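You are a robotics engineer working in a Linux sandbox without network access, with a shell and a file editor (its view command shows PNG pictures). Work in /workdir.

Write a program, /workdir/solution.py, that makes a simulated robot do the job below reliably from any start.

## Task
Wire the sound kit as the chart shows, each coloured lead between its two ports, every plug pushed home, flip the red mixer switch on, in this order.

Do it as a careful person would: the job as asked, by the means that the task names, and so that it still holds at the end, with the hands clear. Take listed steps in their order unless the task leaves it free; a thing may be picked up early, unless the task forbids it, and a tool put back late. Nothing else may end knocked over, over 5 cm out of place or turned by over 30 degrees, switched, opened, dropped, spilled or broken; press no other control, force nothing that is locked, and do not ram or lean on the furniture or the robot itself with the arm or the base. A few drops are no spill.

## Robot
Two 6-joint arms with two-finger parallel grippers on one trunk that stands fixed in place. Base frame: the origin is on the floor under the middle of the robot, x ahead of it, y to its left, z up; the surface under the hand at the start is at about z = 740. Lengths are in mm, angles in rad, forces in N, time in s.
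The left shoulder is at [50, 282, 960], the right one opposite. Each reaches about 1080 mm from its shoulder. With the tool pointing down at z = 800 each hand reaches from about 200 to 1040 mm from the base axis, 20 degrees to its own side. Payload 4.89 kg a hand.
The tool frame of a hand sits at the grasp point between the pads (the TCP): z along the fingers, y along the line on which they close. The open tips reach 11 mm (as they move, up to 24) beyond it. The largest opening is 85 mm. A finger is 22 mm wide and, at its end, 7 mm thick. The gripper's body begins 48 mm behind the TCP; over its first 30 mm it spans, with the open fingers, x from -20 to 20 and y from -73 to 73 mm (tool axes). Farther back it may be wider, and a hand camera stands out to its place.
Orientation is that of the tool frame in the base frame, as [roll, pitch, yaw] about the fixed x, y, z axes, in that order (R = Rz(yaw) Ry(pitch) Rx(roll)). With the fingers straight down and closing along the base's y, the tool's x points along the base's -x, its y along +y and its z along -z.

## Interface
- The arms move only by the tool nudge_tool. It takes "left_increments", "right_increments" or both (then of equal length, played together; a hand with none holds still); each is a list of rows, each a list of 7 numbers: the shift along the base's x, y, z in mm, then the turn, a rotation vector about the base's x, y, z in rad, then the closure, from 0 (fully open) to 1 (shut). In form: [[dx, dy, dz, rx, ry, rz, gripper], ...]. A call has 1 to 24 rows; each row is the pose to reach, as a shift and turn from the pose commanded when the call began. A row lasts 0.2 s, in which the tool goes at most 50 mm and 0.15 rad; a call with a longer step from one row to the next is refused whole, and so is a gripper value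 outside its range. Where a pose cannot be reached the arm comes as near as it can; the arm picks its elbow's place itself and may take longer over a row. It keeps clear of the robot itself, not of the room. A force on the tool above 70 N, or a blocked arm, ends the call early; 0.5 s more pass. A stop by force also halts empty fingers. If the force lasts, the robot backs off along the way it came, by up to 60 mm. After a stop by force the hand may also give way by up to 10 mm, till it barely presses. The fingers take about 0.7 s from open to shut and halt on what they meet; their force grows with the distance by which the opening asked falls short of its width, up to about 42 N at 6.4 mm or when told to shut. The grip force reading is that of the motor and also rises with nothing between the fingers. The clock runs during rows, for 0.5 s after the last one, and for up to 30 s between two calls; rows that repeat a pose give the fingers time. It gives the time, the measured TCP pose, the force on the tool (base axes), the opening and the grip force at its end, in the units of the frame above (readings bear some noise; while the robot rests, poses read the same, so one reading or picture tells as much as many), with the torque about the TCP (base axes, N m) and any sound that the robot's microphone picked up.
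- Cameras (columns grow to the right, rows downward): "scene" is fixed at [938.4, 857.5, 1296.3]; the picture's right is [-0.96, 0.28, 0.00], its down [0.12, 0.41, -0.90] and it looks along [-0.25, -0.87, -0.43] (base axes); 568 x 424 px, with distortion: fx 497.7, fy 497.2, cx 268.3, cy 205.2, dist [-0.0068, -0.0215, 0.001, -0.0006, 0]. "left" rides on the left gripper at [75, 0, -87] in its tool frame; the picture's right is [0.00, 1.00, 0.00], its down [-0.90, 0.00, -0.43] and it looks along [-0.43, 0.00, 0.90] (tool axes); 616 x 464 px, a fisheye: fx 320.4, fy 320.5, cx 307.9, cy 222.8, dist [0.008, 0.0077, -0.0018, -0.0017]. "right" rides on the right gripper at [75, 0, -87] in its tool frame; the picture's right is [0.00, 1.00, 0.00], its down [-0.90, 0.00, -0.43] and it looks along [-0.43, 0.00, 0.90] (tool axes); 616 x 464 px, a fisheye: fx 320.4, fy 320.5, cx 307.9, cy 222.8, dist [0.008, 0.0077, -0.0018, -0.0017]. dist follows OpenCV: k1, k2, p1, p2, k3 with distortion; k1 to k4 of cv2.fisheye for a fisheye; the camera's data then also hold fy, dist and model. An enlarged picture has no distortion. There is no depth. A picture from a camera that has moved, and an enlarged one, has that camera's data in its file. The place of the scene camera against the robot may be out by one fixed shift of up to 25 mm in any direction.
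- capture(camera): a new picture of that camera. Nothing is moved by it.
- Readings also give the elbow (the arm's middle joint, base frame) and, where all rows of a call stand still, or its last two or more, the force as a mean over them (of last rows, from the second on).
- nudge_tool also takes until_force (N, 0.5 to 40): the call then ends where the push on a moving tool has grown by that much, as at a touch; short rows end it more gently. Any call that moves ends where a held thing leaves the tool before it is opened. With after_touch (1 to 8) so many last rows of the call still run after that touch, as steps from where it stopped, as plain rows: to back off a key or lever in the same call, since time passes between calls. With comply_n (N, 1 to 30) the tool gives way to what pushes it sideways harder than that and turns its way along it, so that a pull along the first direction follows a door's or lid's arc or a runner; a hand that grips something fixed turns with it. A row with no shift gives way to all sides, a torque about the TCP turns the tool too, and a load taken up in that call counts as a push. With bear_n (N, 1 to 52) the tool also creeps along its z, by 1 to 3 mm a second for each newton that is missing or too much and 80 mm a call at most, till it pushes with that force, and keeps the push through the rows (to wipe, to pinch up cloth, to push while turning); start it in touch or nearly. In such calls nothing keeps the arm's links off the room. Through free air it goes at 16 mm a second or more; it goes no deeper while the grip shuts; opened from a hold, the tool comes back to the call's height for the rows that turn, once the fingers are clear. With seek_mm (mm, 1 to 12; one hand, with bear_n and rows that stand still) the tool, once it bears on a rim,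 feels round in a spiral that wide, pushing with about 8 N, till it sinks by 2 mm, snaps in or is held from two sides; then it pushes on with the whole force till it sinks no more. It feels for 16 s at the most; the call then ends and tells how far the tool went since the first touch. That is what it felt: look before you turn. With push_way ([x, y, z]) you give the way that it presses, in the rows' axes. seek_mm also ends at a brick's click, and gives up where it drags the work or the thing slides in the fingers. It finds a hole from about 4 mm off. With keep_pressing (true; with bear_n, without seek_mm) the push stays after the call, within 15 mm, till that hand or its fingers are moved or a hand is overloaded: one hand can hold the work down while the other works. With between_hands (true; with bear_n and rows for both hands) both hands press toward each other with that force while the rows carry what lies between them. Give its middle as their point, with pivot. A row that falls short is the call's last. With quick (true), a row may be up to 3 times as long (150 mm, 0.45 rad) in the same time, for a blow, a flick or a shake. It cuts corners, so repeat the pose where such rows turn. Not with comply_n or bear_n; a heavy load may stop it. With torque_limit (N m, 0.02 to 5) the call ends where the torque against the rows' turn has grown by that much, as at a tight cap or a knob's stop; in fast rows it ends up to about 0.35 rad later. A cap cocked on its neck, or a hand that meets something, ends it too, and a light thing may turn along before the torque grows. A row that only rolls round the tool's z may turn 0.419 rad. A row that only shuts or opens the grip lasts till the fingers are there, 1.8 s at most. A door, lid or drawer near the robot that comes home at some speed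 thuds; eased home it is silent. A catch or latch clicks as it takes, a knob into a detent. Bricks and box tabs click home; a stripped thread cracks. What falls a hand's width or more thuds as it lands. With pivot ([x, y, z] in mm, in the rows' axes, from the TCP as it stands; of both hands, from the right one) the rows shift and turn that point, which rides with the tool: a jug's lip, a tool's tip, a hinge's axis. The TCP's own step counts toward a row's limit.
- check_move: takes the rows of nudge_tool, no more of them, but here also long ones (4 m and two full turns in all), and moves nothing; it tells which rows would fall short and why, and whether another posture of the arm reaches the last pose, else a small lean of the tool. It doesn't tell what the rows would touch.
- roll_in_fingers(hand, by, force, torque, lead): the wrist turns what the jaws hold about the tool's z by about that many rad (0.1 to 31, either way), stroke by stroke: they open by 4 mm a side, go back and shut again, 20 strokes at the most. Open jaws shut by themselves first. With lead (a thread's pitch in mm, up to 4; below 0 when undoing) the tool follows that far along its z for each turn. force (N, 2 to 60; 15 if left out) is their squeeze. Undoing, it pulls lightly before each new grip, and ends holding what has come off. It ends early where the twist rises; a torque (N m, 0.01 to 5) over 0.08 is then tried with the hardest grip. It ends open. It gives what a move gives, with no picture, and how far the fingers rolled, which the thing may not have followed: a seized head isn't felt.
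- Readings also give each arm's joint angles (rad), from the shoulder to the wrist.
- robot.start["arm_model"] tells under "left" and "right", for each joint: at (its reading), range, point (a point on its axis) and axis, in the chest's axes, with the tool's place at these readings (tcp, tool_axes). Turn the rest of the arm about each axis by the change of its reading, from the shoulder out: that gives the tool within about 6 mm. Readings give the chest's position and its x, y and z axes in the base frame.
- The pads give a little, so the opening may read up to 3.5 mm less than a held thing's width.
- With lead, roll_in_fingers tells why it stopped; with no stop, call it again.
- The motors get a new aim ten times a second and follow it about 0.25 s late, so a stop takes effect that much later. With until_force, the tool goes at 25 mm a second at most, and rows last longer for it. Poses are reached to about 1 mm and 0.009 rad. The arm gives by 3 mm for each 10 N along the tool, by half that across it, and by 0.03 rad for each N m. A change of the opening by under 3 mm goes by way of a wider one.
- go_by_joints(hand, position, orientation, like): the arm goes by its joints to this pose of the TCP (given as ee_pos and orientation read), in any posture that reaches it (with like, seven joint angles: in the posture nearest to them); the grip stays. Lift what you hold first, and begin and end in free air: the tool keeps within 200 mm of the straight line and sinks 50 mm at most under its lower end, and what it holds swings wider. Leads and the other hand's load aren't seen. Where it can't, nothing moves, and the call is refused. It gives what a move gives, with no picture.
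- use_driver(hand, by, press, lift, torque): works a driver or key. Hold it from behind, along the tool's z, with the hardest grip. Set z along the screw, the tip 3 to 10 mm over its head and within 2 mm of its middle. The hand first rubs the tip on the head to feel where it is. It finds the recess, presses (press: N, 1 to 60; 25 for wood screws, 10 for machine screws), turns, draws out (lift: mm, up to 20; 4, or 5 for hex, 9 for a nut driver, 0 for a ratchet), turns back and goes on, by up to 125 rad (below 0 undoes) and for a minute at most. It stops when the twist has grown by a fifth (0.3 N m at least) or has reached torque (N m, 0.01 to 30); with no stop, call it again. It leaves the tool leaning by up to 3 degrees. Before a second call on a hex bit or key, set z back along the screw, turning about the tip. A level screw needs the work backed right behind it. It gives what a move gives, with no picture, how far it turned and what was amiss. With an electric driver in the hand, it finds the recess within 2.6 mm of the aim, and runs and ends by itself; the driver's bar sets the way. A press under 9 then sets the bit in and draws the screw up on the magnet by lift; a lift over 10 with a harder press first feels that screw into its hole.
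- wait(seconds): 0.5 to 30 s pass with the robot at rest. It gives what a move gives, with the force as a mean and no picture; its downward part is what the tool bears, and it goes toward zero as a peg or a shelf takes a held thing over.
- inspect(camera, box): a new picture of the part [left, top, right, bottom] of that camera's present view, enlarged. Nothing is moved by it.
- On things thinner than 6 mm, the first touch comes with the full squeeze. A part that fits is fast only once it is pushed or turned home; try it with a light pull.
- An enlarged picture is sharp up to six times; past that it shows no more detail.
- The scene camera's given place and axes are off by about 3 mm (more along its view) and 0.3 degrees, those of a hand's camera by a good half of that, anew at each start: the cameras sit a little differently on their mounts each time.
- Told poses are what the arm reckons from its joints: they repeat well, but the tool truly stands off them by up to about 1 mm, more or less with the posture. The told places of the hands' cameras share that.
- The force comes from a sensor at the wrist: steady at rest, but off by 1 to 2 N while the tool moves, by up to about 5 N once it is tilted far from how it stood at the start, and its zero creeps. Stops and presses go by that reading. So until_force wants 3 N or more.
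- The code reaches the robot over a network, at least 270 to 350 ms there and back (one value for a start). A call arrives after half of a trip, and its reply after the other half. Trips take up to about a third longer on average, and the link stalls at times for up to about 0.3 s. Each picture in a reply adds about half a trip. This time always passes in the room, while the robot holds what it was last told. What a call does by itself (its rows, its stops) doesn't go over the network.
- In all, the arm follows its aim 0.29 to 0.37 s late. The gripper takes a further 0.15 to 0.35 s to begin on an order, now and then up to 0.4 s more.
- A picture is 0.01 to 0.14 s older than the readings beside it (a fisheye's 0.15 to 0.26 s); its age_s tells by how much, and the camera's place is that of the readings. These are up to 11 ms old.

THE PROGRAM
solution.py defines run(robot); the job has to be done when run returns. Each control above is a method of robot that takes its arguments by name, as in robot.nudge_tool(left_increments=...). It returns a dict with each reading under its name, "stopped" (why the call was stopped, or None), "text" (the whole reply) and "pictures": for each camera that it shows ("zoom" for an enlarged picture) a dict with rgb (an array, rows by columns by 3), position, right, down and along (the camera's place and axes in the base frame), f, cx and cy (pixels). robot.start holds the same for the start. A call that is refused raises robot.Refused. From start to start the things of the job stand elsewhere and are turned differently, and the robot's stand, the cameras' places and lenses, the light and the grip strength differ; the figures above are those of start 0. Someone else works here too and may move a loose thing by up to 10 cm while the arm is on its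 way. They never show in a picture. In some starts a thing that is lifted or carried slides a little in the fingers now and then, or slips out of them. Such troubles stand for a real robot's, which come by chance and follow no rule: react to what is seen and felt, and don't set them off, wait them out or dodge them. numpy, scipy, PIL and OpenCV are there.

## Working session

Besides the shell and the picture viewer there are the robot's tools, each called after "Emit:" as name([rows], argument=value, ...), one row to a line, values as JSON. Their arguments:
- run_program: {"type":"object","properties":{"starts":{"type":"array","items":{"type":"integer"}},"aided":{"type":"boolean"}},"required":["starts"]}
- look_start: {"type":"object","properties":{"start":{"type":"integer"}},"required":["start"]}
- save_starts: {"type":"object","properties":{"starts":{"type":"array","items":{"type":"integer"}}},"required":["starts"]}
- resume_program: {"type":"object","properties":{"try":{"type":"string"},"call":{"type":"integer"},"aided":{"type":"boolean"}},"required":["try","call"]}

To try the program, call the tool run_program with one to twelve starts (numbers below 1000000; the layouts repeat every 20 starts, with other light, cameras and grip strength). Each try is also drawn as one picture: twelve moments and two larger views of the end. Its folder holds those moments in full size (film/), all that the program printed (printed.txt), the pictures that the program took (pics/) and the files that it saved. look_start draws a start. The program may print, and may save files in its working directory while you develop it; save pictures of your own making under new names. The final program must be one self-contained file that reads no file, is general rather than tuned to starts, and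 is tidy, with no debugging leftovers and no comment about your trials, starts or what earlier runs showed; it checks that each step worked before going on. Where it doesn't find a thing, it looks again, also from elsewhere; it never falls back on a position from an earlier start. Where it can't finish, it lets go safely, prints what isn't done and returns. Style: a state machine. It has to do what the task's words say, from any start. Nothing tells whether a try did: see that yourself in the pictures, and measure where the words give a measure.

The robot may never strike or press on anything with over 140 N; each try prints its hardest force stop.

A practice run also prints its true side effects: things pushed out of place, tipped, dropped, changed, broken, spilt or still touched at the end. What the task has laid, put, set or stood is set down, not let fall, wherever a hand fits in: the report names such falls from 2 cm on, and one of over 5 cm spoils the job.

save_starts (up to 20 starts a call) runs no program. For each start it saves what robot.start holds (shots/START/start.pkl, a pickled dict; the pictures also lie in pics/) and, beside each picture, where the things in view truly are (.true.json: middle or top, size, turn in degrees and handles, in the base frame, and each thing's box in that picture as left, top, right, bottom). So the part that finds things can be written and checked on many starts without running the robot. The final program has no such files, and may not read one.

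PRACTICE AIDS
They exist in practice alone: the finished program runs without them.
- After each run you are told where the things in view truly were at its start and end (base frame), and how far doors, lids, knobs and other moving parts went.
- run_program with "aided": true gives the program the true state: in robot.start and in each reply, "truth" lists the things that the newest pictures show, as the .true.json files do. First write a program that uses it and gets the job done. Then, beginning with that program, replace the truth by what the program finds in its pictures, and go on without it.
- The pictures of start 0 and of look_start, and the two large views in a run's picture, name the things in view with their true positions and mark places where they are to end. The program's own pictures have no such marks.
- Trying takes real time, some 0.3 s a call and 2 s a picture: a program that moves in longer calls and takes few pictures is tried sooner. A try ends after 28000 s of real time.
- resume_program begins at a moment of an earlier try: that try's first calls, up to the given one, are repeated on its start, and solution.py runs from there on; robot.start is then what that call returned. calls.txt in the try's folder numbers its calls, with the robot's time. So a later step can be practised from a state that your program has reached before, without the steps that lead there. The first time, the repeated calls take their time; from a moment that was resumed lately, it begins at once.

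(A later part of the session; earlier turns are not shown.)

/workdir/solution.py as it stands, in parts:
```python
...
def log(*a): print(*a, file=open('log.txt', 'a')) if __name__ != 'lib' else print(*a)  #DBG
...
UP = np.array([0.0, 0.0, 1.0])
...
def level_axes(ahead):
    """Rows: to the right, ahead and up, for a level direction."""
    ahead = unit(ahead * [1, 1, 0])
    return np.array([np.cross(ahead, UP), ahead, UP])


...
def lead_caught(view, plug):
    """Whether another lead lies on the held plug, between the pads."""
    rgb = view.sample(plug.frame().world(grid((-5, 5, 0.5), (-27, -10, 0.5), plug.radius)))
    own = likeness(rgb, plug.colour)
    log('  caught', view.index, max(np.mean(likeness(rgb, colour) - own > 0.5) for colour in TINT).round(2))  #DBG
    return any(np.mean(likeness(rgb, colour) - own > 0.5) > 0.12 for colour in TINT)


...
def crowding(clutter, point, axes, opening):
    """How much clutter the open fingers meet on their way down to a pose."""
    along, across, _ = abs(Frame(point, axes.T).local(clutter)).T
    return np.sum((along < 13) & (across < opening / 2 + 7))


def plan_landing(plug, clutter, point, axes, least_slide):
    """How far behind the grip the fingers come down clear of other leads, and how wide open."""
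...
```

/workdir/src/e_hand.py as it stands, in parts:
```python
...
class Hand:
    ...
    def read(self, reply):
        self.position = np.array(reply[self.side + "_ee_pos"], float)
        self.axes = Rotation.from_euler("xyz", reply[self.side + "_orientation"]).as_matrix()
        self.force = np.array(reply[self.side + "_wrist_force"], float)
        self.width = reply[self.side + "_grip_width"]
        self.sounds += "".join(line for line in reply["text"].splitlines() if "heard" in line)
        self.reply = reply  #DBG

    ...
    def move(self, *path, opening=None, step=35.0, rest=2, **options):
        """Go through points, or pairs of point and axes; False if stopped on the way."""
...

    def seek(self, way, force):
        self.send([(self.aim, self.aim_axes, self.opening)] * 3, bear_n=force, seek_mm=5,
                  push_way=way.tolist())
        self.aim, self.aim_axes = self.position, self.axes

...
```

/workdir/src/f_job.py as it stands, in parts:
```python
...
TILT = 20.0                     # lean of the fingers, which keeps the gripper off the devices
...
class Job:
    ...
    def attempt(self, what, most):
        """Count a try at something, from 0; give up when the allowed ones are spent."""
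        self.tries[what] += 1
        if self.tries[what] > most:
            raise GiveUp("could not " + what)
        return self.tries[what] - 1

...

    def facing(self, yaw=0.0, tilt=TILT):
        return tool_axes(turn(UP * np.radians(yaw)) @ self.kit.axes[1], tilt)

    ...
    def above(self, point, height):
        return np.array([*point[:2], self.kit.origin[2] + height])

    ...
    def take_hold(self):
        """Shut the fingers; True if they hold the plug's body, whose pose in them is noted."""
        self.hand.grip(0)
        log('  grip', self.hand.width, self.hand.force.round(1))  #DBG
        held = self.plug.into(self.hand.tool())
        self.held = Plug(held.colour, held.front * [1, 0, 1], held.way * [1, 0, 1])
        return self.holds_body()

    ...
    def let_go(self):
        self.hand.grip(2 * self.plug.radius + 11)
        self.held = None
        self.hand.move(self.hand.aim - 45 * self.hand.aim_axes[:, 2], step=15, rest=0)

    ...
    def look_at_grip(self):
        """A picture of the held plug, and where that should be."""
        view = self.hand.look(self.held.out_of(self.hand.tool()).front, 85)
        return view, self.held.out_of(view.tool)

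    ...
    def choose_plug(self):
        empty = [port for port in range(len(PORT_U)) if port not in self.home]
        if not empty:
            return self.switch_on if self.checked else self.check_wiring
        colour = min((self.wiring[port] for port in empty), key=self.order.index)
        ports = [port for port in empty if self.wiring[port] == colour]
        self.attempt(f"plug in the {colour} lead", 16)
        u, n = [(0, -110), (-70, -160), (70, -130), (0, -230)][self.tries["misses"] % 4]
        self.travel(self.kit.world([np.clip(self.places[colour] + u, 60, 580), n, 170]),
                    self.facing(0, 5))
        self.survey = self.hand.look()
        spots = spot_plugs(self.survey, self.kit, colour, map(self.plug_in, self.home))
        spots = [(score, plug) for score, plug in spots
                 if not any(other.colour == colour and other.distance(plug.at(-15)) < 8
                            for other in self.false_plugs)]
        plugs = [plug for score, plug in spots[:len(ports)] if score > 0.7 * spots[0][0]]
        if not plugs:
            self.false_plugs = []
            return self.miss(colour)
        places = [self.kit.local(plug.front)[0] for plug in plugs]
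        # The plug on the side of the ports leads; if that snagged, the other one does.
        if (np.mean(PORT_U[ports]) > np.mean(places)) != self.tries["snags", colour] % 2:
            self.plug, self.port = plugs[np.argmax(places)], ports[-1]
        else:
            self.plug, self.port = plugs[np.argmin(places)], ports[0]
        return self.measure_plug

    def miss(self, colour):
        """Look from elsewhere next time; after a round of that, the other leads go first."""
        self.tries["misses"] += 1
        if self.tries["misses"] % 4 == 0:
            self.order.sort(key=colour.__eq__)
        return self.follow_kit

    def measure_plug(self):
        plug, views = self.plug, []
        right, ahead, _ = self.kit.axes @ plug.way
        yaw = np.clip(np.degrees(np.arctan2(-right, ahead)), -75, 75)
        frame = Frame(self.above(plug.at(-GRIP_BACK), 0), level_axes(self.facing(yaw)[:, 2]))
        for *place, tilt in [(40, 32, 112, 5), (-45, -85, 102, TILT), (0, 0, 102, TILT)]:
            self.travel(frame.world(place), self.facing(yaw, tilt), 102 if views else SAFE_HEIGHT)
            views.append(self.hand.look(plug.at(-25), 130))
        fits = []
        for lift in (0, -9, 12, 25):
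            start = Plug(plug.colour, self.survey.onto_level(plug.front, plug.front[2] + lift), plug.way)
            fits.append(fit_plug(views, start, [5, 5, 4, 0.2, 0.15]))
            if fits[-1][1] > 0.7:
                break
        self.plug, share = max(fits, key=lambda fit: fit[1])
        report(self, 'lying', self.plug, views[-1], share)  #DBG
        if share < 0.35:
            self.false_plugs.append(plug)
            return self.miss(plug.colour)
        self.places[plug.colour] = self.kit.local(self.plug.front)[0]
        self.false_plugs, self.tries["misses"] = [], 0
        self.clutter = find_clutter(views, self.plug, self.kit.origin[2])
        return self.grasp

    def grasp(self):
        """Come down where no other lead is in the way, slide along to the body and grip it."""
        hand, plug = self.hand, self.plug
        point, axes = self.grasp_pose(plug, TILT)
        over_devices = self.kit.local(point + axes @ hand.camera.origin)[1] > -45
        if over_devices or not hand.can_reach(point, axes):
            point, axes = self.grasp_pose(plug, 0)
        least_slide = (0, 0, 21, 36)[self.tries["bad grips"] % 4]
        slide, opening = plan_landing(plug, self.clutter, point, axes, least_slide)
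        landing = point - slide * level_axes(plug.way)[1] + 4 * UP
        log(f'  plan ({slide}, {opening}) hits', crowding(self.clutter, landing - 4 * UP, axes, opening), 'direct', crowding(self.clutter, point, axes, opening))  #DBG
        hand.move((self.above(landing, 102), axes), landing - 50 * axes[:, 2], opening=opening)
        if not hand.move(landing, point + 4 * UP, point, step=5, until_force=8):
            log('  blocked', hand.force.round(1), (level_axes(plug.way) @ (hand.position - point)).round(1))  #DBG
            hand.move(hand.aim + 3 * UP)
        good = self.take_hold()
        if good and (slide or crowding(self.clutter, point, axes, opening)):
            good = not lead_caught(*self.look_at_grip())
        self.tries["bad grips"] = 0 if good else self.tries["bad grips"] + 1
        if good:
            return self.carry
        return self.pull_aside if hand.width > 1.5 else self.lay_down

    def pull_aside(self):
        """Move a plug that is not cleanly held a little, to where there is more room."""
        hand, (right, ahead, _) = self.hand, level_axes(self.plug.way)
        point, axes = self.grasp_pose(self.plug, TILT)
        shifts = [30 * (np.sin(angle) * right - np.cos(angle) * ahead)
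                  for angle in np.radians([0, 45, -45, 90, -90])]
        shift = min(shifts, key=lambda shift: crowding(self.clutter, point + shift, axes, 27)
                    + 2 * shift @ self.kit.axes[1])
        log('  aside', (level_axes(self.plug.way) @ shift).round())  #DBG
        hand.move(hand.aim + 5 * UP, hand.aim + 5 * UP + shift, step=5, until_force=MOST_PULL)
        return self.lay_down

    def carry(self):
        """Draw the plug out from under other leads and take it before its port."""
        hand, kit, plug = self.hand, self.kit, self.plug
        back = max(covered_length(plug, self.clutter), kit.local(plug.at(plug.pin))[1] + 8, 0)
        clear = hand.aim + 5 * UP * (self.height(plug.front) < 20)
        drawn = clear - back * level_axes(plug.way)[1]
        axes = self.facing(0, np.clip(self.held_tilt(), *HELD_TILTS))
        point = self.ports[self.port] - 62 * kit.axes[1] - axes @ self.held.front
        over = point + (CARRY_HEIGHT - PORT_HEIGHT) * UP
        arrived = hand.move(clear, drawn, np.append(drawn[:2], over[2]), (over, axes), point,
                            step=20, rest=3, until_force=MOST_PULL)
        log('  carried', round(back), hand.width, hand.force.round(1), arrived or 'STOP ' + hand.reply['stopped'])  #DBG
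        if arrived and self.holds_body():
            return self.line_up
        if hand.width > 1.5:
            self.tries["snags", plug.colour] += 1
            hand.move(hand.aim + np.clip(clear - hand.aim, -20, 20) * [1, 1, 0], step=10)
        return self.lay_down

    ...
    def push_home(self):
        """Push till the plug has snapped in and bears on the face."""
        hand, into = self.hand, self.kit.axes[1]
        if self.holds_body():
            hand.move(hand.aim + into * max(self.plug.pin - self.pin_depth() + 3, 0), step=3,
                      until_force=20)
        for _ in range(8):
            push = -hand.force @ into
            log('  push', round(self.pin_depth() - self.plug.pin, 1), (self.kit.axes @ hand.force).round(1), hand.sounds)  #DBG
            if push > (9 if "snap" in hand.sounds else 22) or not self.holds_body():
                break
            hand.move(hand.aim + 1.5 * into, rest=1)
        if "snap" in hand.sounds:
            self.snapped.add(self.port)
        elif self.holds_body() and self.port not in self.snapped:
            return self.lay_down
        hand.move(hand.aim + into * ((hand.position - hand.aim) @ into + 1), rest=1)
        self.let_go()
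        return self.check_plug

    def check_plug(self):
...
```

View /workdir/tmp/m.png

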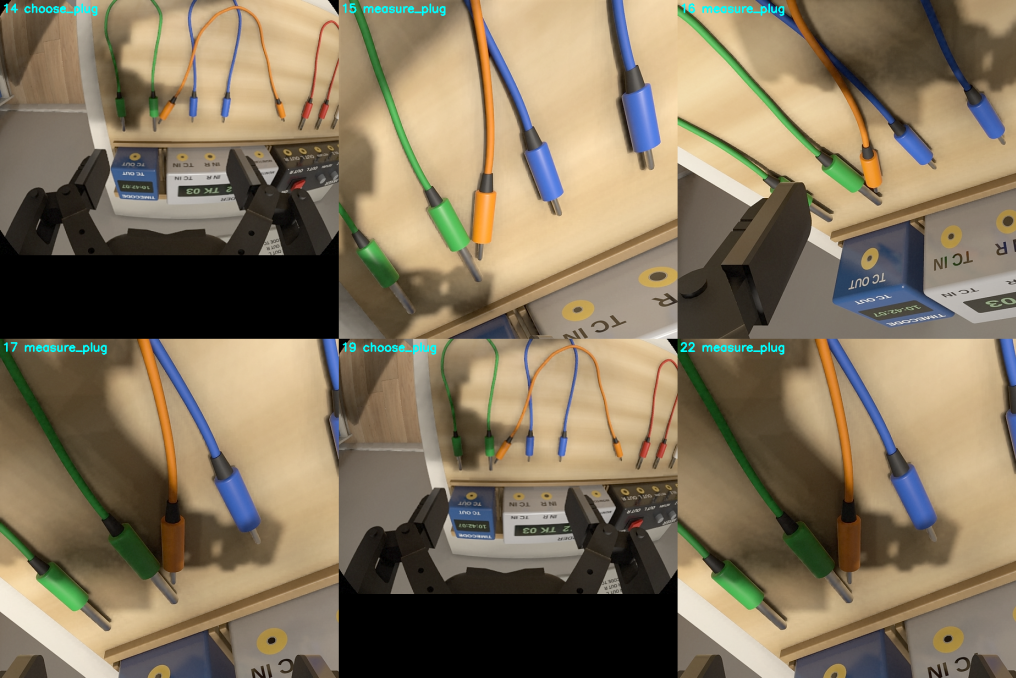

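```bash
cd /workdir && grep -v "^   spot\|kit moved\|LAG\|  ring\|  push\|  entry" runs/018_start2/log.txt | cut -c1-150 | awk 'NR>8' | tr '\n' ';' | sed 's/;\([0-9]* choose_plug\)/\n\1/g' | sed 's/  */ /g' | sed 's/[0-9]* \(measure_plug\|grasp\|carry\|follow_kit\) [0-9]* [0-9]* [0-9]*;//g' | cut -c1-620 | sed -n 8,40p
```

```text
420 choose_plug 3 53 179; lying #56 yellow [-13.6 -63.1 7.1] yaw -34.6 pitch 1.0 share 0.97 | err [ 1.6 0.7 -1.4] tilt 90; plan (0, 27.0) hits 0 direct 0; grip 13.9 [-1.4 -1.5 0.4]; FAULT drop 1; carried 0 0.0 [-0.5 -2.1 0.6] STOP injected;454 lay_down 1 57 194;459 follow_kit 1 57 196
462 choose_plug 1 58 198; lying #61 yellow [ 36.9 -51.1 7.2] yaw -26.4 pitch 1.1 share 0.94 | err [ 1.9 -0.3 -1.3] tilt 90; plan (0, 27.0) hits 0 direct 0; grip 13.6 [-0.4 -1.9 0.8]; carried 0 13.6 [-0.5 -1.4 -0.4] True;489 line_up 1 62 210; held #62 yellow [ 51. -62.1 32.4] yaw -0.2 pitch -0.7 share 0.96 | err [ 1.7 0.1 -1. ] tilt 89; slid [0.3 0.4 0.2] 0.4; caught 62 0.0;489 enter_port 1 63 211;496 push_home 1 63 213;506 check_plug 1 63 218; gap #63 yellow -0.4 share 0.92 ring [0. 0.5 0. ]
508 choose_plug 1 64 220; lying #67 red [213. -63.5 7. ] yaw 0.1 pitch 0.4 share 0.88 | err [ 1.3 -0.5 -1.4] tilt 90; plan (0, 27.0) hits 0 direct 0; grip 13.9 [-0.3 -1.8 0. ]; carried 0 13.9 [-0.6 -1.6 -0.1] True;544 line_up 0 68 232; held #68 red [ 0.6 -61.5 32.1] yaw -0.2 pitch -0.2 share 0.96 | err [ 1.6 0.6 -1.3] tilt 90; slid [0.3 0.7 0.2] 0.2; caught 68 0.0;544 enter_port 0 69 233; FAULT miss3 0;551 push_home 0 69 235;562 check_plug 0 69 240; gap #69 red -0.0 share 1.00 ring [-0.6 0.7 0. ]
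564 choose_plug 0 70 242; lying #73 red [262.4 -71.1 7.1] yaw 59.3 pitch 0.7 share 0.79 | err [ 1.4 -1.1 -1.4] tilt 90; plan (0, 27.0) hits 0 direct 0; grip 13.9 [ 0.8 -1.1 0.3]; FAULT moved 2; carried 40 13.9 [-0.7 -2.3 0. ] True;605 lay_down 2 74 255;612 follow_kit 2 74 258
617 choose_plug 2 75 261; lying #78 red [227.5 -80.1 7. ] yaw -1.8 pitch 0.5 share 0.79 | err [ 1.4 -0.5 -1.5] tilt 90; plan (0, 27.0) hits 0 direct 0; grip 13.6 [-0.6 -1.7 1.2]; carried 0 13.6 [-1.1 -2.1 0.1] True;648 line_up 2 79 273; held #79 red [121. -61.4 31.7] yaw -0.2 pitch 0.1 share 0.96 | err [ 2.3 0.2 -1.7] tilt 90; slid [0.3 0.7 0.2] -0.1; caught 79 0.0;648 enter_port 2 80 274;655 push_home 2 80 276;667 check_plug 2 80 283; gap #80 red -0.3 share 1.00 ring [-0.6 1.6 0. ]
670 choose_plug 2 81 285; lying #84 blue [436.9 -63.4 6.1] yaw 0.1 pitch 0.3 share 0.99 | err [ 2.1 -1.2 -1.4] tilt 90; plan (0, 25.0) hits 0 direct 0; grip 12.1 [-0.5 -2.1 0.4]; carried 0 12.1 [-0.4 -2.1 1. ] True;707 line_up 4 85 298; held #85 blue [210.6 -61.5 32.3] yaw 0.2 pitch 0.3 share 1.00 | err [ 1.9 0. -1.2] tilt 90; slid [0.4 0.8 0.1] -0.3; caught 85 0.0;707 enter_port 4 86 299;715 push_home 4 86 301; FAULT early 4;721 check_plug 4 86 304; gap #86 blue 6.9 share 0.96 ring [0.1 0.1 0. ]; gap #87 blue 6.9 share 1.00 ring [-0.1 0.1 0. ];725 regrip 4 88 308; grip 12.1 [ 1. -0.3 0.1];733 push_home 4 88 311;
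743 choose_plug 4 89 317; lying #92 blue [484.5 -71. 6.7] yaw 60.4 pitch -0.0 share 0.89 | err [ 1.5 -2. -0.7] tilt 90; plan (0, 25.0) hits 0 direct 0; grip 12.1 [ 1. -1.9 0.8]; FAULT drop 7; carried 0 0.0 [ 0.6 -2.2 -0.4] STOP injected;777 lay_down 7 93 331;781 follow_kit 7 93 333
783 choose_plug 7 94 335; lying #97 blue [435.5 -65.4 5.7] yaw 53.8 pitch -13.8 share 0.85 | err [ 2.1 -1.2 -1.6] tilt 76; plan (30, 25.0) hits 17 direct 62; grip 11.2 [ 6.2 -2.6 2. ]; caught 98 0.13;807 pull_aside 7 99 347; aside [ 21. -21. 0.];810 lay_down 7 99 348;817 follow_kit 7 99 351
821 choose_plug 7 100 354; lying #103 blue [439.5 -64.8 6.4] yaw 46.9 pitch -0.9 share 0.78 | err [ 1.8 -1.6 -0.9] tilt 89; plan (54, 25.0) hits 46 direct 125; grip 12.1 [ 4. -1.4 0.4]; caught 104 0.01; carried 56 12.1 [-0.5 -1.9 0.7] True;854 line_up 7 105 367; held #105 blue [367.3 -59.6 31. ] yaw 0.4 pitch -1.0 share 0.86 | err [ 1.9 1.7 -2.1] tilt 88; slid [ 0.5 2.7 -0.5] 1.2; caught 105 0.11;854 enter_port 7 106 368;863 push_home 7 106 370;870 lay_down 7 106 375;881 follow_kit 7 106 379
884 choose_plug 7 107 382; lying #110 blue [375.3 -58.1 6. ] yaw 29.9 pitch 0.4 share 0.86 | err [ 2.6 -0.8 -1.5] tilt 90; plan (0, 25.0) hits 0 direct 0; grip 11.5 [ 0.7 -1.6 0.1]; carried 10 11.5 [-0.2 -2.1 0.1] True;913 line_up 7 111 394; held #111 blue [368. -61.6 32.3] yaw 0.2 pitch 0.7 share 0.78 | err [ 2. 0.3 -1.2] tilt 90; slid [0.3 0.4 0. ] -0.6; caught 111 0.48;913 lay_down 7 112 395;921 follow_kit 7 112 398
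924 choose_plug 7 113 401; lying #116 blue [376.2 -63.7 6.5] yaw 32.0 pitch 0.3 share 0.82 | err [ 2. -1.3 -1. ] tilt 90; plan (0, 25.0) hits 2 direct 2; grip 11.5 [ 0. -1.6 1.1]; caught 117 0.05; carried 0 12.1 [-0.5 -1.8 0.4] True;952 line_up 7 118 414; held #118 blue [368.3 -61.9 32.3] yaw -0.0 pitch 0.3 share 0.79 | err [ 1.7 -0.7 -1.2] tilt 90; slid [ 0.3 0.3 -0.1] -0.3; caught 118 0.36;952 lay_down 7 119 415;960 follow_kit 7 119 418
963 choose_plug 7 120 421; lying #123 blue [377. -62.6 6. ] yaw 31.3 pitch -0.0 share 0.74 | err [ 2.3 -1. -1.4] tilt 90; plan (0, 25.0) hits 1 direct 1; grip 11.5 [-0.1 -1.2 1.3]; caught 124 0.05; carried 8 11.5 [-0.7 -1.6 1.1] True;991 line_up 7 125 434; held #125 blue [367.5 -61.6 32.3] yaw 0.2 pitch 0.7 share 0.86 | err [ 2.2 -0.3 -1.3] tilt 90; slid [ 0.3 0.1 -0.1] -0.8; caught 125 0.42;991 lay_down 7 126 435;998 follow_kit 7 126 438
1002 choose_plug 7 127 441; lying #130 blue [377.1 -62.5 6.2] yaw 32.0 pitch 0.2 share 0.85 | err [ 2.3 -0.8 -1.2] tilt 90; plan (0, 25.0) hits 3 direct 3; grip 11.5 [ 0.3 -2.3 1.1]; caught 131 0.04; carried 39 11.5 [ 0.3 -1.7 0.2] True;1031 line_up 7 132 454; held #132 blue [367.9 -61.6 31.7] yaw -0.2 pitch -0.1 share 0.79 | err [ 2. 0.4 -1.7] tilt 90; slid [ 0.3 0.3 -0.1] -0.2;1031 enter_port 7 133 455;1040 push_home 7 133 457;1046 lay_down 7 133 461;1057 follow_kit 7 133 465
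1060 choose_plug 7 134 468; lying #137 blue [377.5 -60. 6.5] yaw 31.6 pitch 0.2 share 0.80 | err [ 1.5 -1.3 -1. ] tilt 90; plan (0, 25.0) hits 4 direct 4; grip 11.5 [ 0.2 -1.4 1.1]; caught 138 0.07; carried 10 11.5 [ 0.1 -1.7 -0.3] True;1088 line_up 7 139 481; held #139 blue [368. -61.2 32.1] yaw 0.5 pitch 0.1 share 0.72 | err [ 1.9 -0.6 -1.3] tilt 90; slid [ 0.4 0.3 -0.1] -0.2;1088 enter_port 7 140 482;1097 push_home 7 140 484;1102 lay_down 7 140 487;1113 follow_kit 7 140 491
1116 choose_plug 7 141 494; lying #144 blue [376.9 -59. 6.6] yaw 31.0 pitch 0.2 share 0.86 | err [ 1.8 -1. -0.9] tilt 90; plan (0, 25.0) hits 9 direct 9; grip 12.4 [-0.5 -1.8 5.3]; caught 145 0.04; carried 9 2.5 [-1.4 1. 10.2] STOP stopped in row 2 (left hand): the force on the tool changed by as much as was asked; the commanded pose now lies;1142 lay_down 7 146 508;1149 follow_kit 7 146 512
1153 choose_plug 7 147 515; lying #150 blue [372.7 -50.6 6.3] yaw 30.0 pitch 0.6 share 0.89 | err [ 2. -1.6 -1.3] tilt 90; plan (18, 20.0) hits 39 direct 52; grip 12.1 [-2.2 0.3 6.4]; caught 151 0.01; carried 47 12.1 [ 1.1 -1.1 0.6] True;1184 line_up 7 152 528; held #152 blue [367.1 -60.1 31.5] yaw -0.6 pitch -2.4 share 0.96 | err [ 2.8 -0.8 -0.4] tilt 87; slid [0. 0.3 0.1] 2.3;1184 enter_port 7 153 529; seek 11.5 [ 1.9 -2.4 2.5] [-5.1 -6.9 3.5] None;1210 push_home 7 153 532;1213 lay_down 7 153 534;1224 follow_kit 7 153 538
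1228 choose_plug 7 154 541; lying #157 blue [379.2 -55.5 6.2] yaw 30.7 pitch -0.1 share 0.57 | err [ 2.3 -1.2 -1.2] tilt 90; plan (45, 25.0) hits 0 direct 215; grip 11.5 [ 0.6 -1.8 1.2]; caught 158 0.0; carried 56 11.5 [ 0.8 -2.5 0.4] True;1261 line_up 7 159 554; held #159 blue [367.7 -58.5 32.4] yaw 0.3 pitch 0.8 share 0.89 | err [ 1.9 -0.8 -1.2] tilt 91; slid [0.3 0.5 0.1] -0.8;1261 enter_port 7 160 555;1269 push_home 7 160 557;1280 check_plug 7 160 563; gap #160 blue -0.3 share 1.00 ring [-0.3 2.3 0. ]
1281 choose_plug 7 161 565; lying #164 green [549. -62.2 7.3] yaw 0.6 pitch 0.0 share 0.69 | err [ 1.4 -1.3 -1.1] tilt 90; plan (0, 27.0) hits 0 direct 0; grip 13.9 [ 0.2 -2. 1.3]; carried 0 13.9 [ 0.3 -2.6 -0.2] True;1319 line_up 6 165 577; held #165 green [300.9 -61.4 32.6] yaw 0.3 pitch 0.9 share 1.00 | err [ 2. 0.4 -0.9] tilt 91; slid [0.3 0.7 0. ] -0.9; caught 165 0.0;1319 enter_port 6 166 578;1326 push_home 6 166 580;1336 check_plug 6 166 585; gap #166 green -0.4 share 1.00 ring [0.2 0.5 0. ]
1338 choose_plug 6 167 587; lying #170 green [605.3 -58.2 7.7] yaw 66.4 pitch -0.1 share 0.62 | err [ 1.2 -2.1 -0.7] tilt 90; plan (39, 27.0) hits 0 direct 113; grip 13.9 [ 1.4 0.3 -0.3]; caught 171 0.0; FAULT moved 9; carried 68 13.9 [ 0.1 -2.4 0. ] True;1383 lay_down 9 172 602;1392 follow_kit 9 172 605
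1396 choose_plug 9 173 608; lying #176 green [ 603.7 -123.9 7.1] yaw 23.8 pitch 0.0 share 0.86 | err [ 1.6 -1. -1.3] tilt 90; plan (54, 22.0) hits 28 direct 92; grip 0.0 [7.1 0.2 4.4];1422 lay_down 9 177 620;1427 follow_kit 9 177 622
1431 choose_plug 9 178 625; lying #181 green [604.1 -83. 7. ] yaw 11.4 pitch -1.5 share 0.82 | err [ 1.7 -1.7 -1.3] tilt 88; plan (24, 27.0) hits 28 direct 100; grip 5.9 [5.9 0.4 4.4];1454 pull_aside 9 182 636; aside [ 21. -21. 0.];1457 lay_down 9 182 637;1463 follow_kit 9 182 640
1468 choose_plug 9 183 643; lying #186 green [608.3 -73.8 6.9] yaw 10.9 pitch -6.8 share 0.88 | err [ 2.3 -1.2 -1.9] tilt 83; plan (21, 27.0) hits 30 direct 89; grip 13.9 [ 1.1 -2.4 1.2]; caught 187 0.0; carried 0 13.9 [-0.1 -3.5 -0.2] True;1502 line_up 9 188 656; held #188 green [459.1 -58.2 33.7] yaw -0.2 pitch 0.7 share 0.82 | err [ 2. -3. -0.7] tilt 90; slid [0.8 4.1 1.7] -0.7; caught 188 0.0;1502 enter_port 9 189 657;1509 push_home 9 189 659;1518 check_plug 9 189 663; gap #189 green 0.0 share 1.00 ring [0.1 0.3 0. ]
1520 choose_plug 9 190 665;1520 check_wiring 9 190 665; gap #190 orange 0.3 share 0.86 ring [0.4 3.8 0. ]; gap #190 orange 0.0 share 0.75 ring [0.7 2.1 0. ]; gap #190 green 0.1 share 0.71 ring [-0.1 0.4 0. ]; gap #191 white 8.0 share 1.00 ring [0.5 2.7 0. ];1527 check_plug 8 192 670; gap #192 white 7.9 share 1.00 ring [0.5 2.8 0. ]; gap #193 white 8.1 share 1.00 ring [0.6 3. 0. ];1532 regrip 8 194 674; grip 13.9 [-0.5 -2. 0. ];1540 push_home 8 194 677;1550 lay_down 8 194 684;1562 follow_kit 8 194 688
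1565 choose_plug 8 195 691; lying #198 white [417.3 -61.2 7.8] yaw 14.8 pitch 1.0 share 1.00 | err [ 1.8 -0.8 -0.7] tilt 90; plan (36, 27.0) hits 0 direct 85; grip 0.0 [ 0.5 -2.6 0.1];1589 lay_down 8 199 702;1594 follow_kit 8 199 704
1597 choose_plug 8 200 707; lying #203 white [432.7 -27. 10. ] yaw 17.5 pitch 5.8 share 0.97 | err [ 1.6 -0.9 -1. ] tilt 95; plan (51, 22.0) hits 5 direct 146; grip 13.6 [-8.2 -1.3 6.3]; caught 204 0.0; carried 9 13.6 [ 0.3 -2.6 -0.1] True;1629 line_up 8 205 721; held #205 white [413.2 -58.3 31.8] yaw 0.1 pitch -0.8 share 0.93 | err [ 2. -0.7 -0.6] tilt 89; slid [0.3 2.9 0.6] 0.7; caught 205 0.0;1629 enter_port 8 206 722;1636 push_home 8 206 724;1644 check_plug 8 206 728; gap #206 white 0.0 share 1.00 ring [0.2 0.2 0. ]
1646 choose_plug 8 207 730;1646 check_wiring 8 207 730; gap #207 blue -0.1 share 1.00 ring [-0. 1.1 0. ]; gap #207 green 0.4 share 0.92 ring [0.4 1.4 0. ]; gap #208 white 0.2 share 0.96 ring [0.3 3.3 0. ]; gap #208 blue 0.5 share 0.96 ring [0.7 2.2 0. ]; gap #208 yellow 0.4 share 0.89 ring [0.4 2.8 0. ]; gap #209 red 0.3 share 0.93 ring [0.2 3.4 0. ]; gap #209 yellow -0.3 share 0.79 ring [-0.4 2.7 0. ]; gap #209 red 0.7 share 0.96 ring [-0.2 2.8 0. ];1654 switch_on 0 210 736; rocker 4713 [280.5 50.6 81.3] [264.4 31.6 69.2] [295.6 68.8 92. ] 0.149; press [-0. 0.4 1.4] [-0.9 -2.9 1.7] heard: click;1671 switch_on 0 
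```

```bash
cd /workdir && awk '$1>=854 && $2=="enter_port"{p=1} $2=="follow_kit"{p=0} $2=="choose_plug"{p=0} $2=="regrip"&&$1>1500{p=1} p' runs/018_start2/log.txt | cut -c1-170 | head -80; python3 dbg.py 018_start2 4 0.5 105 110 111 117 118 132 152 159 191 192 193 198
```

```text
854 enter_port 7 106 368
  entry True 7.7 [-0.4 -6.2 -0.1] [ 0.4 -4.3 -1.4]
863 push_home 7 106 370
  push 0.2 [  1.3 -11.2   2.2] 
  push 0.8 [  1.3 -15.    3. ] 
  push 1.8 [  1.7 -17.7   3.5] 
  push 2.1 [  1.8 -20.5   3.4] 
  push 2.4 [  1.7 -24.3   4. ] 
870 lay_down 7 106 375
1031 enter_port 7 133 455
  entry True 7.8 [-0.4 -6.1  0.1] [-1.5 -2.4  0.9]
1040 push_home 7 133 457
  push -1.0 [ -0.7 -14.4   3.2] 
  push -0.4 [ -0.7 -19.    4.2] 
  push -0.1 [ -0.5 -19.8   4.1] 
  push 0.5 [  0.1 -24.2   4.6] 
1046 lay_down 7 133 461
1088 enter_port 7 140 482
  entry True 8.0 [-0.5 -5.9  0.3] [-1.3 -2.2  1.3]
1097 push_home 7 140 484
  push -1.7 [ -0.9 -17.1   3.3] 
  push -1.4 [ -0.6 -20.3   3.7] 
  push -1.2 [ -0.3 -23.8   4. ] 
1102 lay_down 7 140 487
1184 enter_port 7 153 529
  entry False 7.5 [ 0.5 -6.5  0.5] [0.6 0.1 0.5]
  seek 11.5 [ 1.9 -2.4  2.5] [-5.1 -6.9  3.5] None
1210 push_home 7 153 532
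  push -1.4 [ -2.5 -20.6   4.8] 
  push -1.0 [ -2.6 -23.4   4.3] 
1213 lay_down 7 153 534
  LAG [ 0.1 -3.4 -1.5]
1261 enter_port 7 160 555
  entry True 7.9 [-0.2 -6.   0.4] [-0.7 -2.5  1.1]
1269 push_home 7 160 557
  push 1.8 [-1.3 -7.2  0.8] heard: snap
  push 2.5 [-1.1 -7.8  1. ] heard: snap
  push 2.6 [ -1.  -14.4   2.5] heard: snap
1280 check_plug 7 160 563
  gap #160 blue -0.3 share 1.00 ring [-0.3  2.3  0. ]
1319 enter_port 6 166 578
  entry True 8.7 [ -0.3 -21.3   0.1] [0.8 1.2 0.4]
1326 push_home 6 166 580
  push 0.7 [ 1.2 -6.6  0.3] heard: snap
  push 1.4 [ 1.5 -9.7  0.9] heard: snap
1336 check_plug 6 166 585
  gap #166 green -0.4 share 1.00 ring [0.2 0.5 0. ]
1502 enter_port 9 189 657
  entry True 8.1 [ -0.1 -21.9   0.5] [-0.2 -0.4  2.3]
1509 push_home 9 189 659
  push -1.2 [  2.2 -15.7   4.3] heard: snap
1518 check_plug 9 189 663
  gap #189 green 0.0 share 1.00 ring [0.1 0.3 0. ]
1532 regrip 8 194 674
  grip 13.9 [-0.5 -2.   0. ]
1540 push_home 8 194 677
  push 0.4 [ 0.3 -7.7  3.6] 
  push 1.1 [ 0.3 -7.1  2.5] 
  push 3.1 [ 0.2 -8.4  1.6] 
  push 3.1 [  0.6 -11.2   3.7] 
  push 3.2 [  2.5 -19.    4.6] 
  push 3.3 [  1.3 -21.5   4.6] 
  push 3.4 [  0.9 -26.    5.8] 
1550 lay_down 8 194 684
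  LAG [ 0.3 -0.4  3.7]
1629 enter_port 8 206 722
  entry True 8.8 [ -0.4 -21.2   0.9] [-0.9  0.9  1.5]
1636 push_home 8 206 724
  push 0.2 [-0.5 -9.7  2.8] heard: snap
1644 check_plug 8 206 728
  gap #206 white 0.0 share 1.00 ring [0.2 0.2 0. ]
```

View /workdir/tmp/m.png

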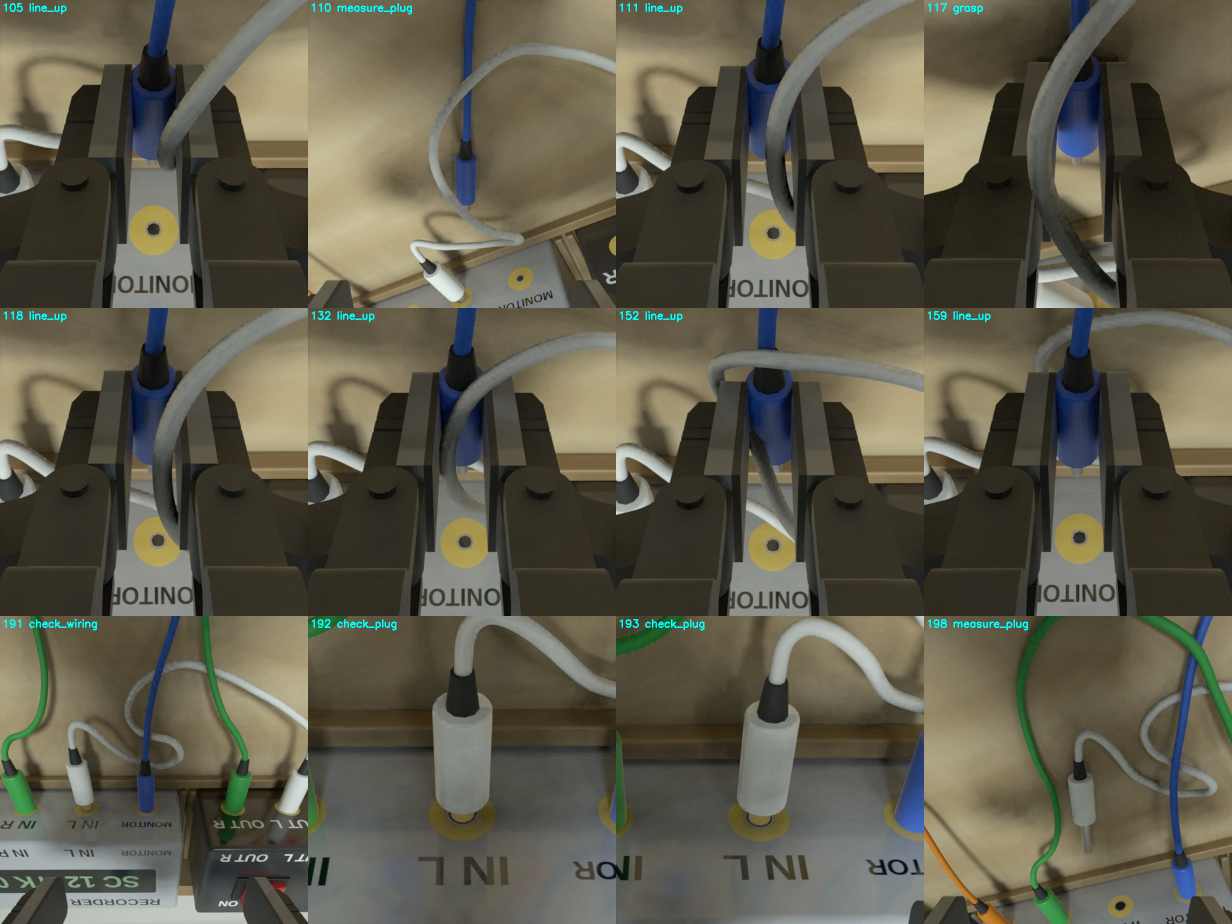

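```bash
cd /workdir && python3 summ.py 016 | cut -c1-200; grep -c blocked runs/01[678]_start*/log.txt; grep -h -A1 "blocked" runs/01[78]_start{2,7,8,9,18}/log.txt | grep -v "^--" | paste - - | cut -c1-120
```

```text
runs/016_start10 {}
   slides 0 0 0 0 0 0 0 0 0 0 0 27 | hits 0 0 0 0 0 0 0 0 0 0 0 0 | back 0 0 0 0 0 0 0 40 0 0 0 56
   lying min 0.75 held min 0.96 entry stops 1 gapmax 1.0 pushmax 12.2 LAG 1
runs/016_start11 {}
   slides 0 0 0 0 0 0 0 0 0 0 0 30 | hits 0 0 0 0 0 0 0 0 0 0 0 0 | back 0 0 15 0 0 26 0 38 0 0 0 60
   lying min 0.69 held min 0.86 entry stops 1 gapmax 1.3 pushmax 15.2 LAG 1
runs/016_start12 {}
   slides 0 0 0 0 0 0 0 0 0 0 0 27 | hits 0 0 0 0 0 0 0 0 0 0 0 0 | back 0 0 0 0 0 0 0 39 0 0 0 56
   lying min 0.62 held min 0.89 entry stops 1 gapmax 1.6 pushmax 13.8 LAG 1
runs/016_start13 {}
   slides 0 0 0 0 0 0 0 0 0 0 0 30 | hits 0 0 0 0 0 0 0 0 0 0 0 0 | back 0 0 0 0 0 24 0 40 0 0 0 58
   lying min 0.67 held min 0.93 entry stops 1 gapmax 1.6 pushmax 11.5 LAG 1
runs/016_start15 {}
   slides 0 0 0 0 0 0 0 0 0 0 0 30 | hits 0 0 0 0 0 0 0 0 0 0 0 0 | back 0 0 0 0 0 23 0 40 0 0 0 58
   lying min 0.67 held min 0.89 entry stops 1 gapmax 1.6 pushmax 10.3 LAG 1
runs/016_start16 {}
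   slides 0 0 0 0 0 0 0 0 0 0 0 30 | hits 0 0 0 0 0 0 0 0 0 0 0 0 | back 0 0 0 0 0 0 0 38 0 0 0 58
   lying min 0.57 held min 0.89 entry stops 1 gapmax 1.4 pushmax 10.7 LAG 1
runs/016_start10/log.txt:0
runs/016_start11/log.txt:0
runs/016_start12/log.txt:0
runs/016_start13/log.txt:0
runs/016_start15/log.txt:0
runs/016_start16/log.txt:0
runs/017_start14/log.txt:0
runs/017_start17/log.txt:0
runs/017_start19/log.txt:0
runs/017_start7/log.txt:4
runs/017_start8/log.txt:4
runs/017_start9/log.txt:0
runs/018_start14/log.txt:15
runs/018_start18/log.txt:1
runs/018_start2/log.txt:1
runs/018_start7/log.txt:0
runs/018_start8/log.txt:1
runs/018_start9/log.txt:0
  blocked [-0.9 -1.5  1. ] [0.5 0.1 3.4]	  grip 10.8 [-0.8 -2.  -0.7]
  blocked [-1.3  3.2 -0.6] [-0.4 -9.4  3.4]	  grip 12.3 [-1.4  1.  -0.2]
  blocked [-2.9  3.9 -0.2] [-0.2 -8.1  3. ]	  grip 13.7 [-4.5  2.4 -0.1]
  blocked [-4.  1.  1.] [-0.1 -7.7  3.5]	  STOP stopped in row 3 (left hand): the held thing left the tool; the commande
  blocked [-4.6  0.8 -1.6] [-0.8 -4.5  3.4]	  grip 14.0 [ 0.2  0.9 -1.4]
  blocked [-1.3 -0.7  0.7] [0.6 0.  5.8]	  grip 1.2 [-1.  -0.9 -1.2]
  blocked [-0.7 -0.8 -0.8] [-0.3 -6.6  6.8]	  grip 0.0 [-0.7 -1.  -1.3]
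  blocked [-0.9 -0.9  1. ] [ 0.7 -8.7  6.1]	  LAG [ 0.3  1.  -1.8]
  blocked [-1.3 -1.  -1. ] [  0.3 -14.8   4.4]	  grip 2.4 [-0.7 -0.5 -1.6]
  blocked [-2.  -0.7  0.1] [ 0.4 -0.5  4.3]	  grip 2.0 [-0.4 -1.  -1.4]
  blocked [-1.   1.9  2.6] [ 0.7 -1.3  6.6]	  grip 3.1 [0.1 1.7 3.7]
```

```bash
cd /workdir && cp src/f_job.py tmp/f_job_v4.py && python3 - <<'EOF'
import re
p='src/f_job.py'; s=open(p).read()
def rep(a,b,n=1):
    global s
    assert s.count(a)==n,(a,s.count(a))
    s=s.replace(a,b)
rep('''    def facing(self, yaw=0.0, tilt=TILT):''','''    def set_back(self, what, colour, patience):
        """Count a setback, so that the next try differs; after many, the other leads go first."""
        self.tries[what] += 1
        if self.tries[what] % patience == 0:
            self.order.sort(key=colour.__eq__)
        return self.follow_kit

    def facing(self, yaw=0.0, tilt=TILT):''')
rep('''    def miss(self, colour):
        """Look from elsewhere next time; after a round of that, the other leads go first."""
        self.tries["misses"] += 1
        if self.tries["misses"] % 4 == 0:
            self.order.sort(key=colour.__eq__)
        return self.follow_kit

''','')
rep('return self.miss(colour)','return self.set_back("misses", colour, 4)')
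rep('return self.miss(plug.colour)','return self.set_back("misses", plug.colour, 4)')
rep('self.attempt(f"plug in the {colour} lead", 16)','self.attempt(f"plug in the {colour} lead", 24)')
a=s.index('        least_slide = (0, 0, 21, 36)'); b=s.index('    def pull_aside')
s=s[:a]+'''        least_slide = (0, 0, 21, 42)[self.tries["retakes"] % 4]
        slide, opening = plan_landing(plug, self.clutter, point, axes, least_slide)
        ahead, lift = level_axes(plug.way)[1], 4 * UP
        landing = point - slide * ahead + lift
        log(f'  plan ({slide}, {opening}) hits', crowding(self.clutter, landing - 4 * UP, axes, opening), 'direct', crowding(self.clutter, point, axes, opening))  #DBG
        hand.move((self.above(landing, 102), axes), landing - 50 * axes[:, 2], opening=opening)
        if not hand.move(landing, point + lift, point, step=5, until_force=8):
            log('  blocked', hand.force.round(1), (level_axes(plug.way) @ (hand.position - point)).round(1))  #DBG
            # Something lies beside the body, so take the plug by its boot.
            boot = point - 24 * ahead
            hand.move(hand.aim + lift, boot + lift, boot, step=5, until_force=8)
        if not self.take_hold():
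            return self.lay_down if hand.is_empty() else self.pull_aside
        crowded = slide or crowding(self.clutter, point, axes, opening)
        return self.pull_aside if crowded and lead_caught(*self.look_at_grip()) else self.carry

'''+s[b:]
rep('        if hand.width > 1.5:\n','        if not hand.is_empty():\n',2)
rep('''        self.let_go()
        return self.follow_kit
''','''        self.let_go()
        return self.set_back("retakes", self.plug.colour, 8)
''')
rep('''            self.snapped.add(self.port)
''','''            self.snapped.add(self.port)
            self.tries["retakes"] = 0
''')
open(p,'w').write(s)
p='src/e_hand.py'; s=open(p).read()
rep('''    def seek(self, way, force):''','''    def is_empty(self):
        return self.width < 0.7

    def seek(self, way, force):''')
open(p,'w').write(s)
EOF
python3 mkresume.py 018_start14 choose_plug 11 && tail -20 solution.py | cut -c1-150
```

```text
    try: job.run()  #DBG
    finally: pickle.dump(PICS, open('out.pkl', 'wb')); pickle.dump({k: (v.origin, v.axes) if k == 'kit' and v else v for k, v in dict(kit=job.kit, por
    return  #DBG
    Job(robot).run()

class Resumed:
    def __init__(self, robot):
        self.r = robot; self.start = dict(robot.start, pictures=robot.capture(camera='left')['pictures'])
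    def __getattr__(self, k): return getattr(self.r, k)
def run(robot):
    job = Job(Resumed(robot))
    job.kit = Frame(np.array([996.140531349406, 311.8061285281144, 748.4324237633823]), np.array([[-0.6740386021752902, -0.7386961234347859, 0.0], [0.
    job.hand.mount_error = np.array([0.8765112162614017, -0.9618062576670061, 2.0506302211635368, -0.00020433172962665492, -0.0009239342640532988, -0.
    job.wiring = ['red', 'yellow', 'red', 'yellow', 'blue', 'white', 'green', 'blue', 'white', 'green', 'orange', 'orange']; job.order = ['orange', 'w
    job.places = dict(yellow=15, white=127, red=239, orange=351, blue=463, green=575)
    job.home = set([]); job.snapped = set([]); job.port = 11
    job.park_right_hand = job.choose_plug
    if 'hook' in globals(): hook(job)
    try: job.run()
    finally: pickle.dump(PICS, open('out.pkl', 'wb'))
```

Emit:
resume_program(try="018_start14", call=36, aided=true)

```text
start 14: the program ran to its end; ended at 808 s after 314 calls; force stops 0; side effects: none; picture: runs/019_start14/film.png
truly, at the start (base frame, mm): red lead middle [701.0, 258.0, 752.0]; red plug middle [802.0, 200.0, 756.0], turned -132.0 degrees; red plug middle [767.0, 162.0, 756.0], turned -132.0 degrees; yellow lead middle [852.0, 423.0, 752.0]; yellow plug middle [953.0, 366.0, 756.0], turned -132.0 degrees; yellow plug middle [918.0, 327.0, 756.0], turned -132.0 degrees; blue lead middle [549.0, 93.0, 752.0]; blue plug middle [645.0, 40.0, 755.0], turned -132.0 degrees; blue plug middle [610.0, 2.0, 755.0], turned -132.0 degrees; white lead middle [776.0, 340.0, 752.0]; white plug middle [877.0, 283.0, 756.0], turned -132.0 degrees; white plug middle [842.0, 245.0, 756.0], turned -132.0 degrees; green lead middle [474.0, 9.0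, 752.0]; green plug middle [575.0, -48.0, 756.0], turned -132.0 degrees; green plug middle [540.0, -86.0, 756.0], turned -132.0 degrees; orange lead middle [625.0, 175.0, 752.0]
truly, at the end (base frame, mm): red lead middle [872.0, 345.0, 767.0]; red plug middle [994.0, 314.0, 781.0], turned -132.0 degrees; red plug middle [913.0, 225.0, 781.0], turned -132.0 degrees; yellow lead middle [841.0, 312.0, 765.0]; yellow plug middle [960.0, 277.0, 781.0], turned -132.0 degrees; yellow plug middle [884.0, 195.0, 781.0], turned -132.0 degrees; blue lead middle [720.0, 174.0, 767.0]; blue plug middle [847.0, 164.0, 781.0], turned -132.0 degrees; blue plug middle [742.0, 49.0, 781.0], turned -133.0 degrees; white lead middle [691.0, 141.0, 764.0]; white plug middle [820.0, 123.0, 781.0], turned -132.0 degrees; white plug middle [716.0, 10.0, 781.0], turned -133.0 degrees; green lead middle [653.0, 100.0, 768.0]; green plug middle [791.0, 93.0, 781.0], turned -132.0 degrees; green plug middle [685.0, -24.0, 781.0], turned -133.0 degrees; orange lead middle [544.0, -13.0, 765.0]
All plugs are home and the mixer is on.
```

```bash
cd /workdir && ls runs | tail -3 && sed -n 1,45p runs/019_start14/log.txt | grep -v spot | cut -c1-160; python3 summ.py 019 | cut -c1-200
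```

```text
018_start8
018_start9
019_start14
81 choose_plug 11 0 0
84 measure_plug 11 1 2
  lying #3 orange [536.1 -59.8   6.3] yaw 29.7 pitch 0.5 share 0.86
94 grasp 11 4 8
  plan (9, 20.0) hits 0 direct 47
  blocked [ 0.2 -0.4  1.8] [-0.8  0.1  3.8]
  grip 4.0 [-0.8  0.   2.5]
107 pull_aside 11 4 12
  aside [ -0. -30.   0.]
110 lay_down 11 4 13
  LAG [-0.2  0.3  2.9]
116 follow_kit 11 4 16
  kit moved 0.3
120 choose_plug 11 5 19
123 measure_plug 11 6 21
  lying #8 orange [520.8 -84.4   5.9] yaw 32.9 pitch -1.3 share 0.93
134 grasp 11 9 27
  plan (0, 25.0) hits 0 direct 0
  grip 12.1 [-0.7 -0.4  0.5]
143 carry 11 9 30
  carried 0 12.1 [-0.1 -0.5  0.5] True
151 line_up 11 9 31
  held #9 orange [582.2 -61.7  32.2] yaw 0.1 pitch 0.2 share 0.93
  slid [-0.1 -0.1  0.2] 0.0
  ring [0. 0. 0.]
  caught 9 0.06
151 enter_port 11 10 32
  entry True 7.8 [ 0.2 -6.   0.5] [-0.5 -3.7  0.5]
159 push_home 11 10 34
  push 1.2 [  0.3 -11.5   2.9] heard: snap
167 check_plug 11 10 38
  gap #10 orange -0.3 share 0.92 ring [0.3 1.5 0. ]
169 choose_plug 11 11 40
runs/019_start14 {'choose_plug': 1, 'measure_plug': 1, 'grasp': 1, 'pull_aside': 1, 'lay_down': 1, 'follow_kit': 1}
   slides 9 0 0 0 0 0 0 0 3 0 0 0 39 | hits 0 0 0 0 0 0 0 0 0 0 0 0 0 | back 0 0 0 0 0 0 0 42 0 0 0 68
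   lying min 0.69 held min 0.86 entry stops 1 gapmax 1.0 pushmax 13.9 LAG 1
        blocked [ 0.2 -0.4  1.8] [-0.8  0.1  3.8]
      107 pull_aside 11 4 12
        aside [ -0. -30.   0.]
```

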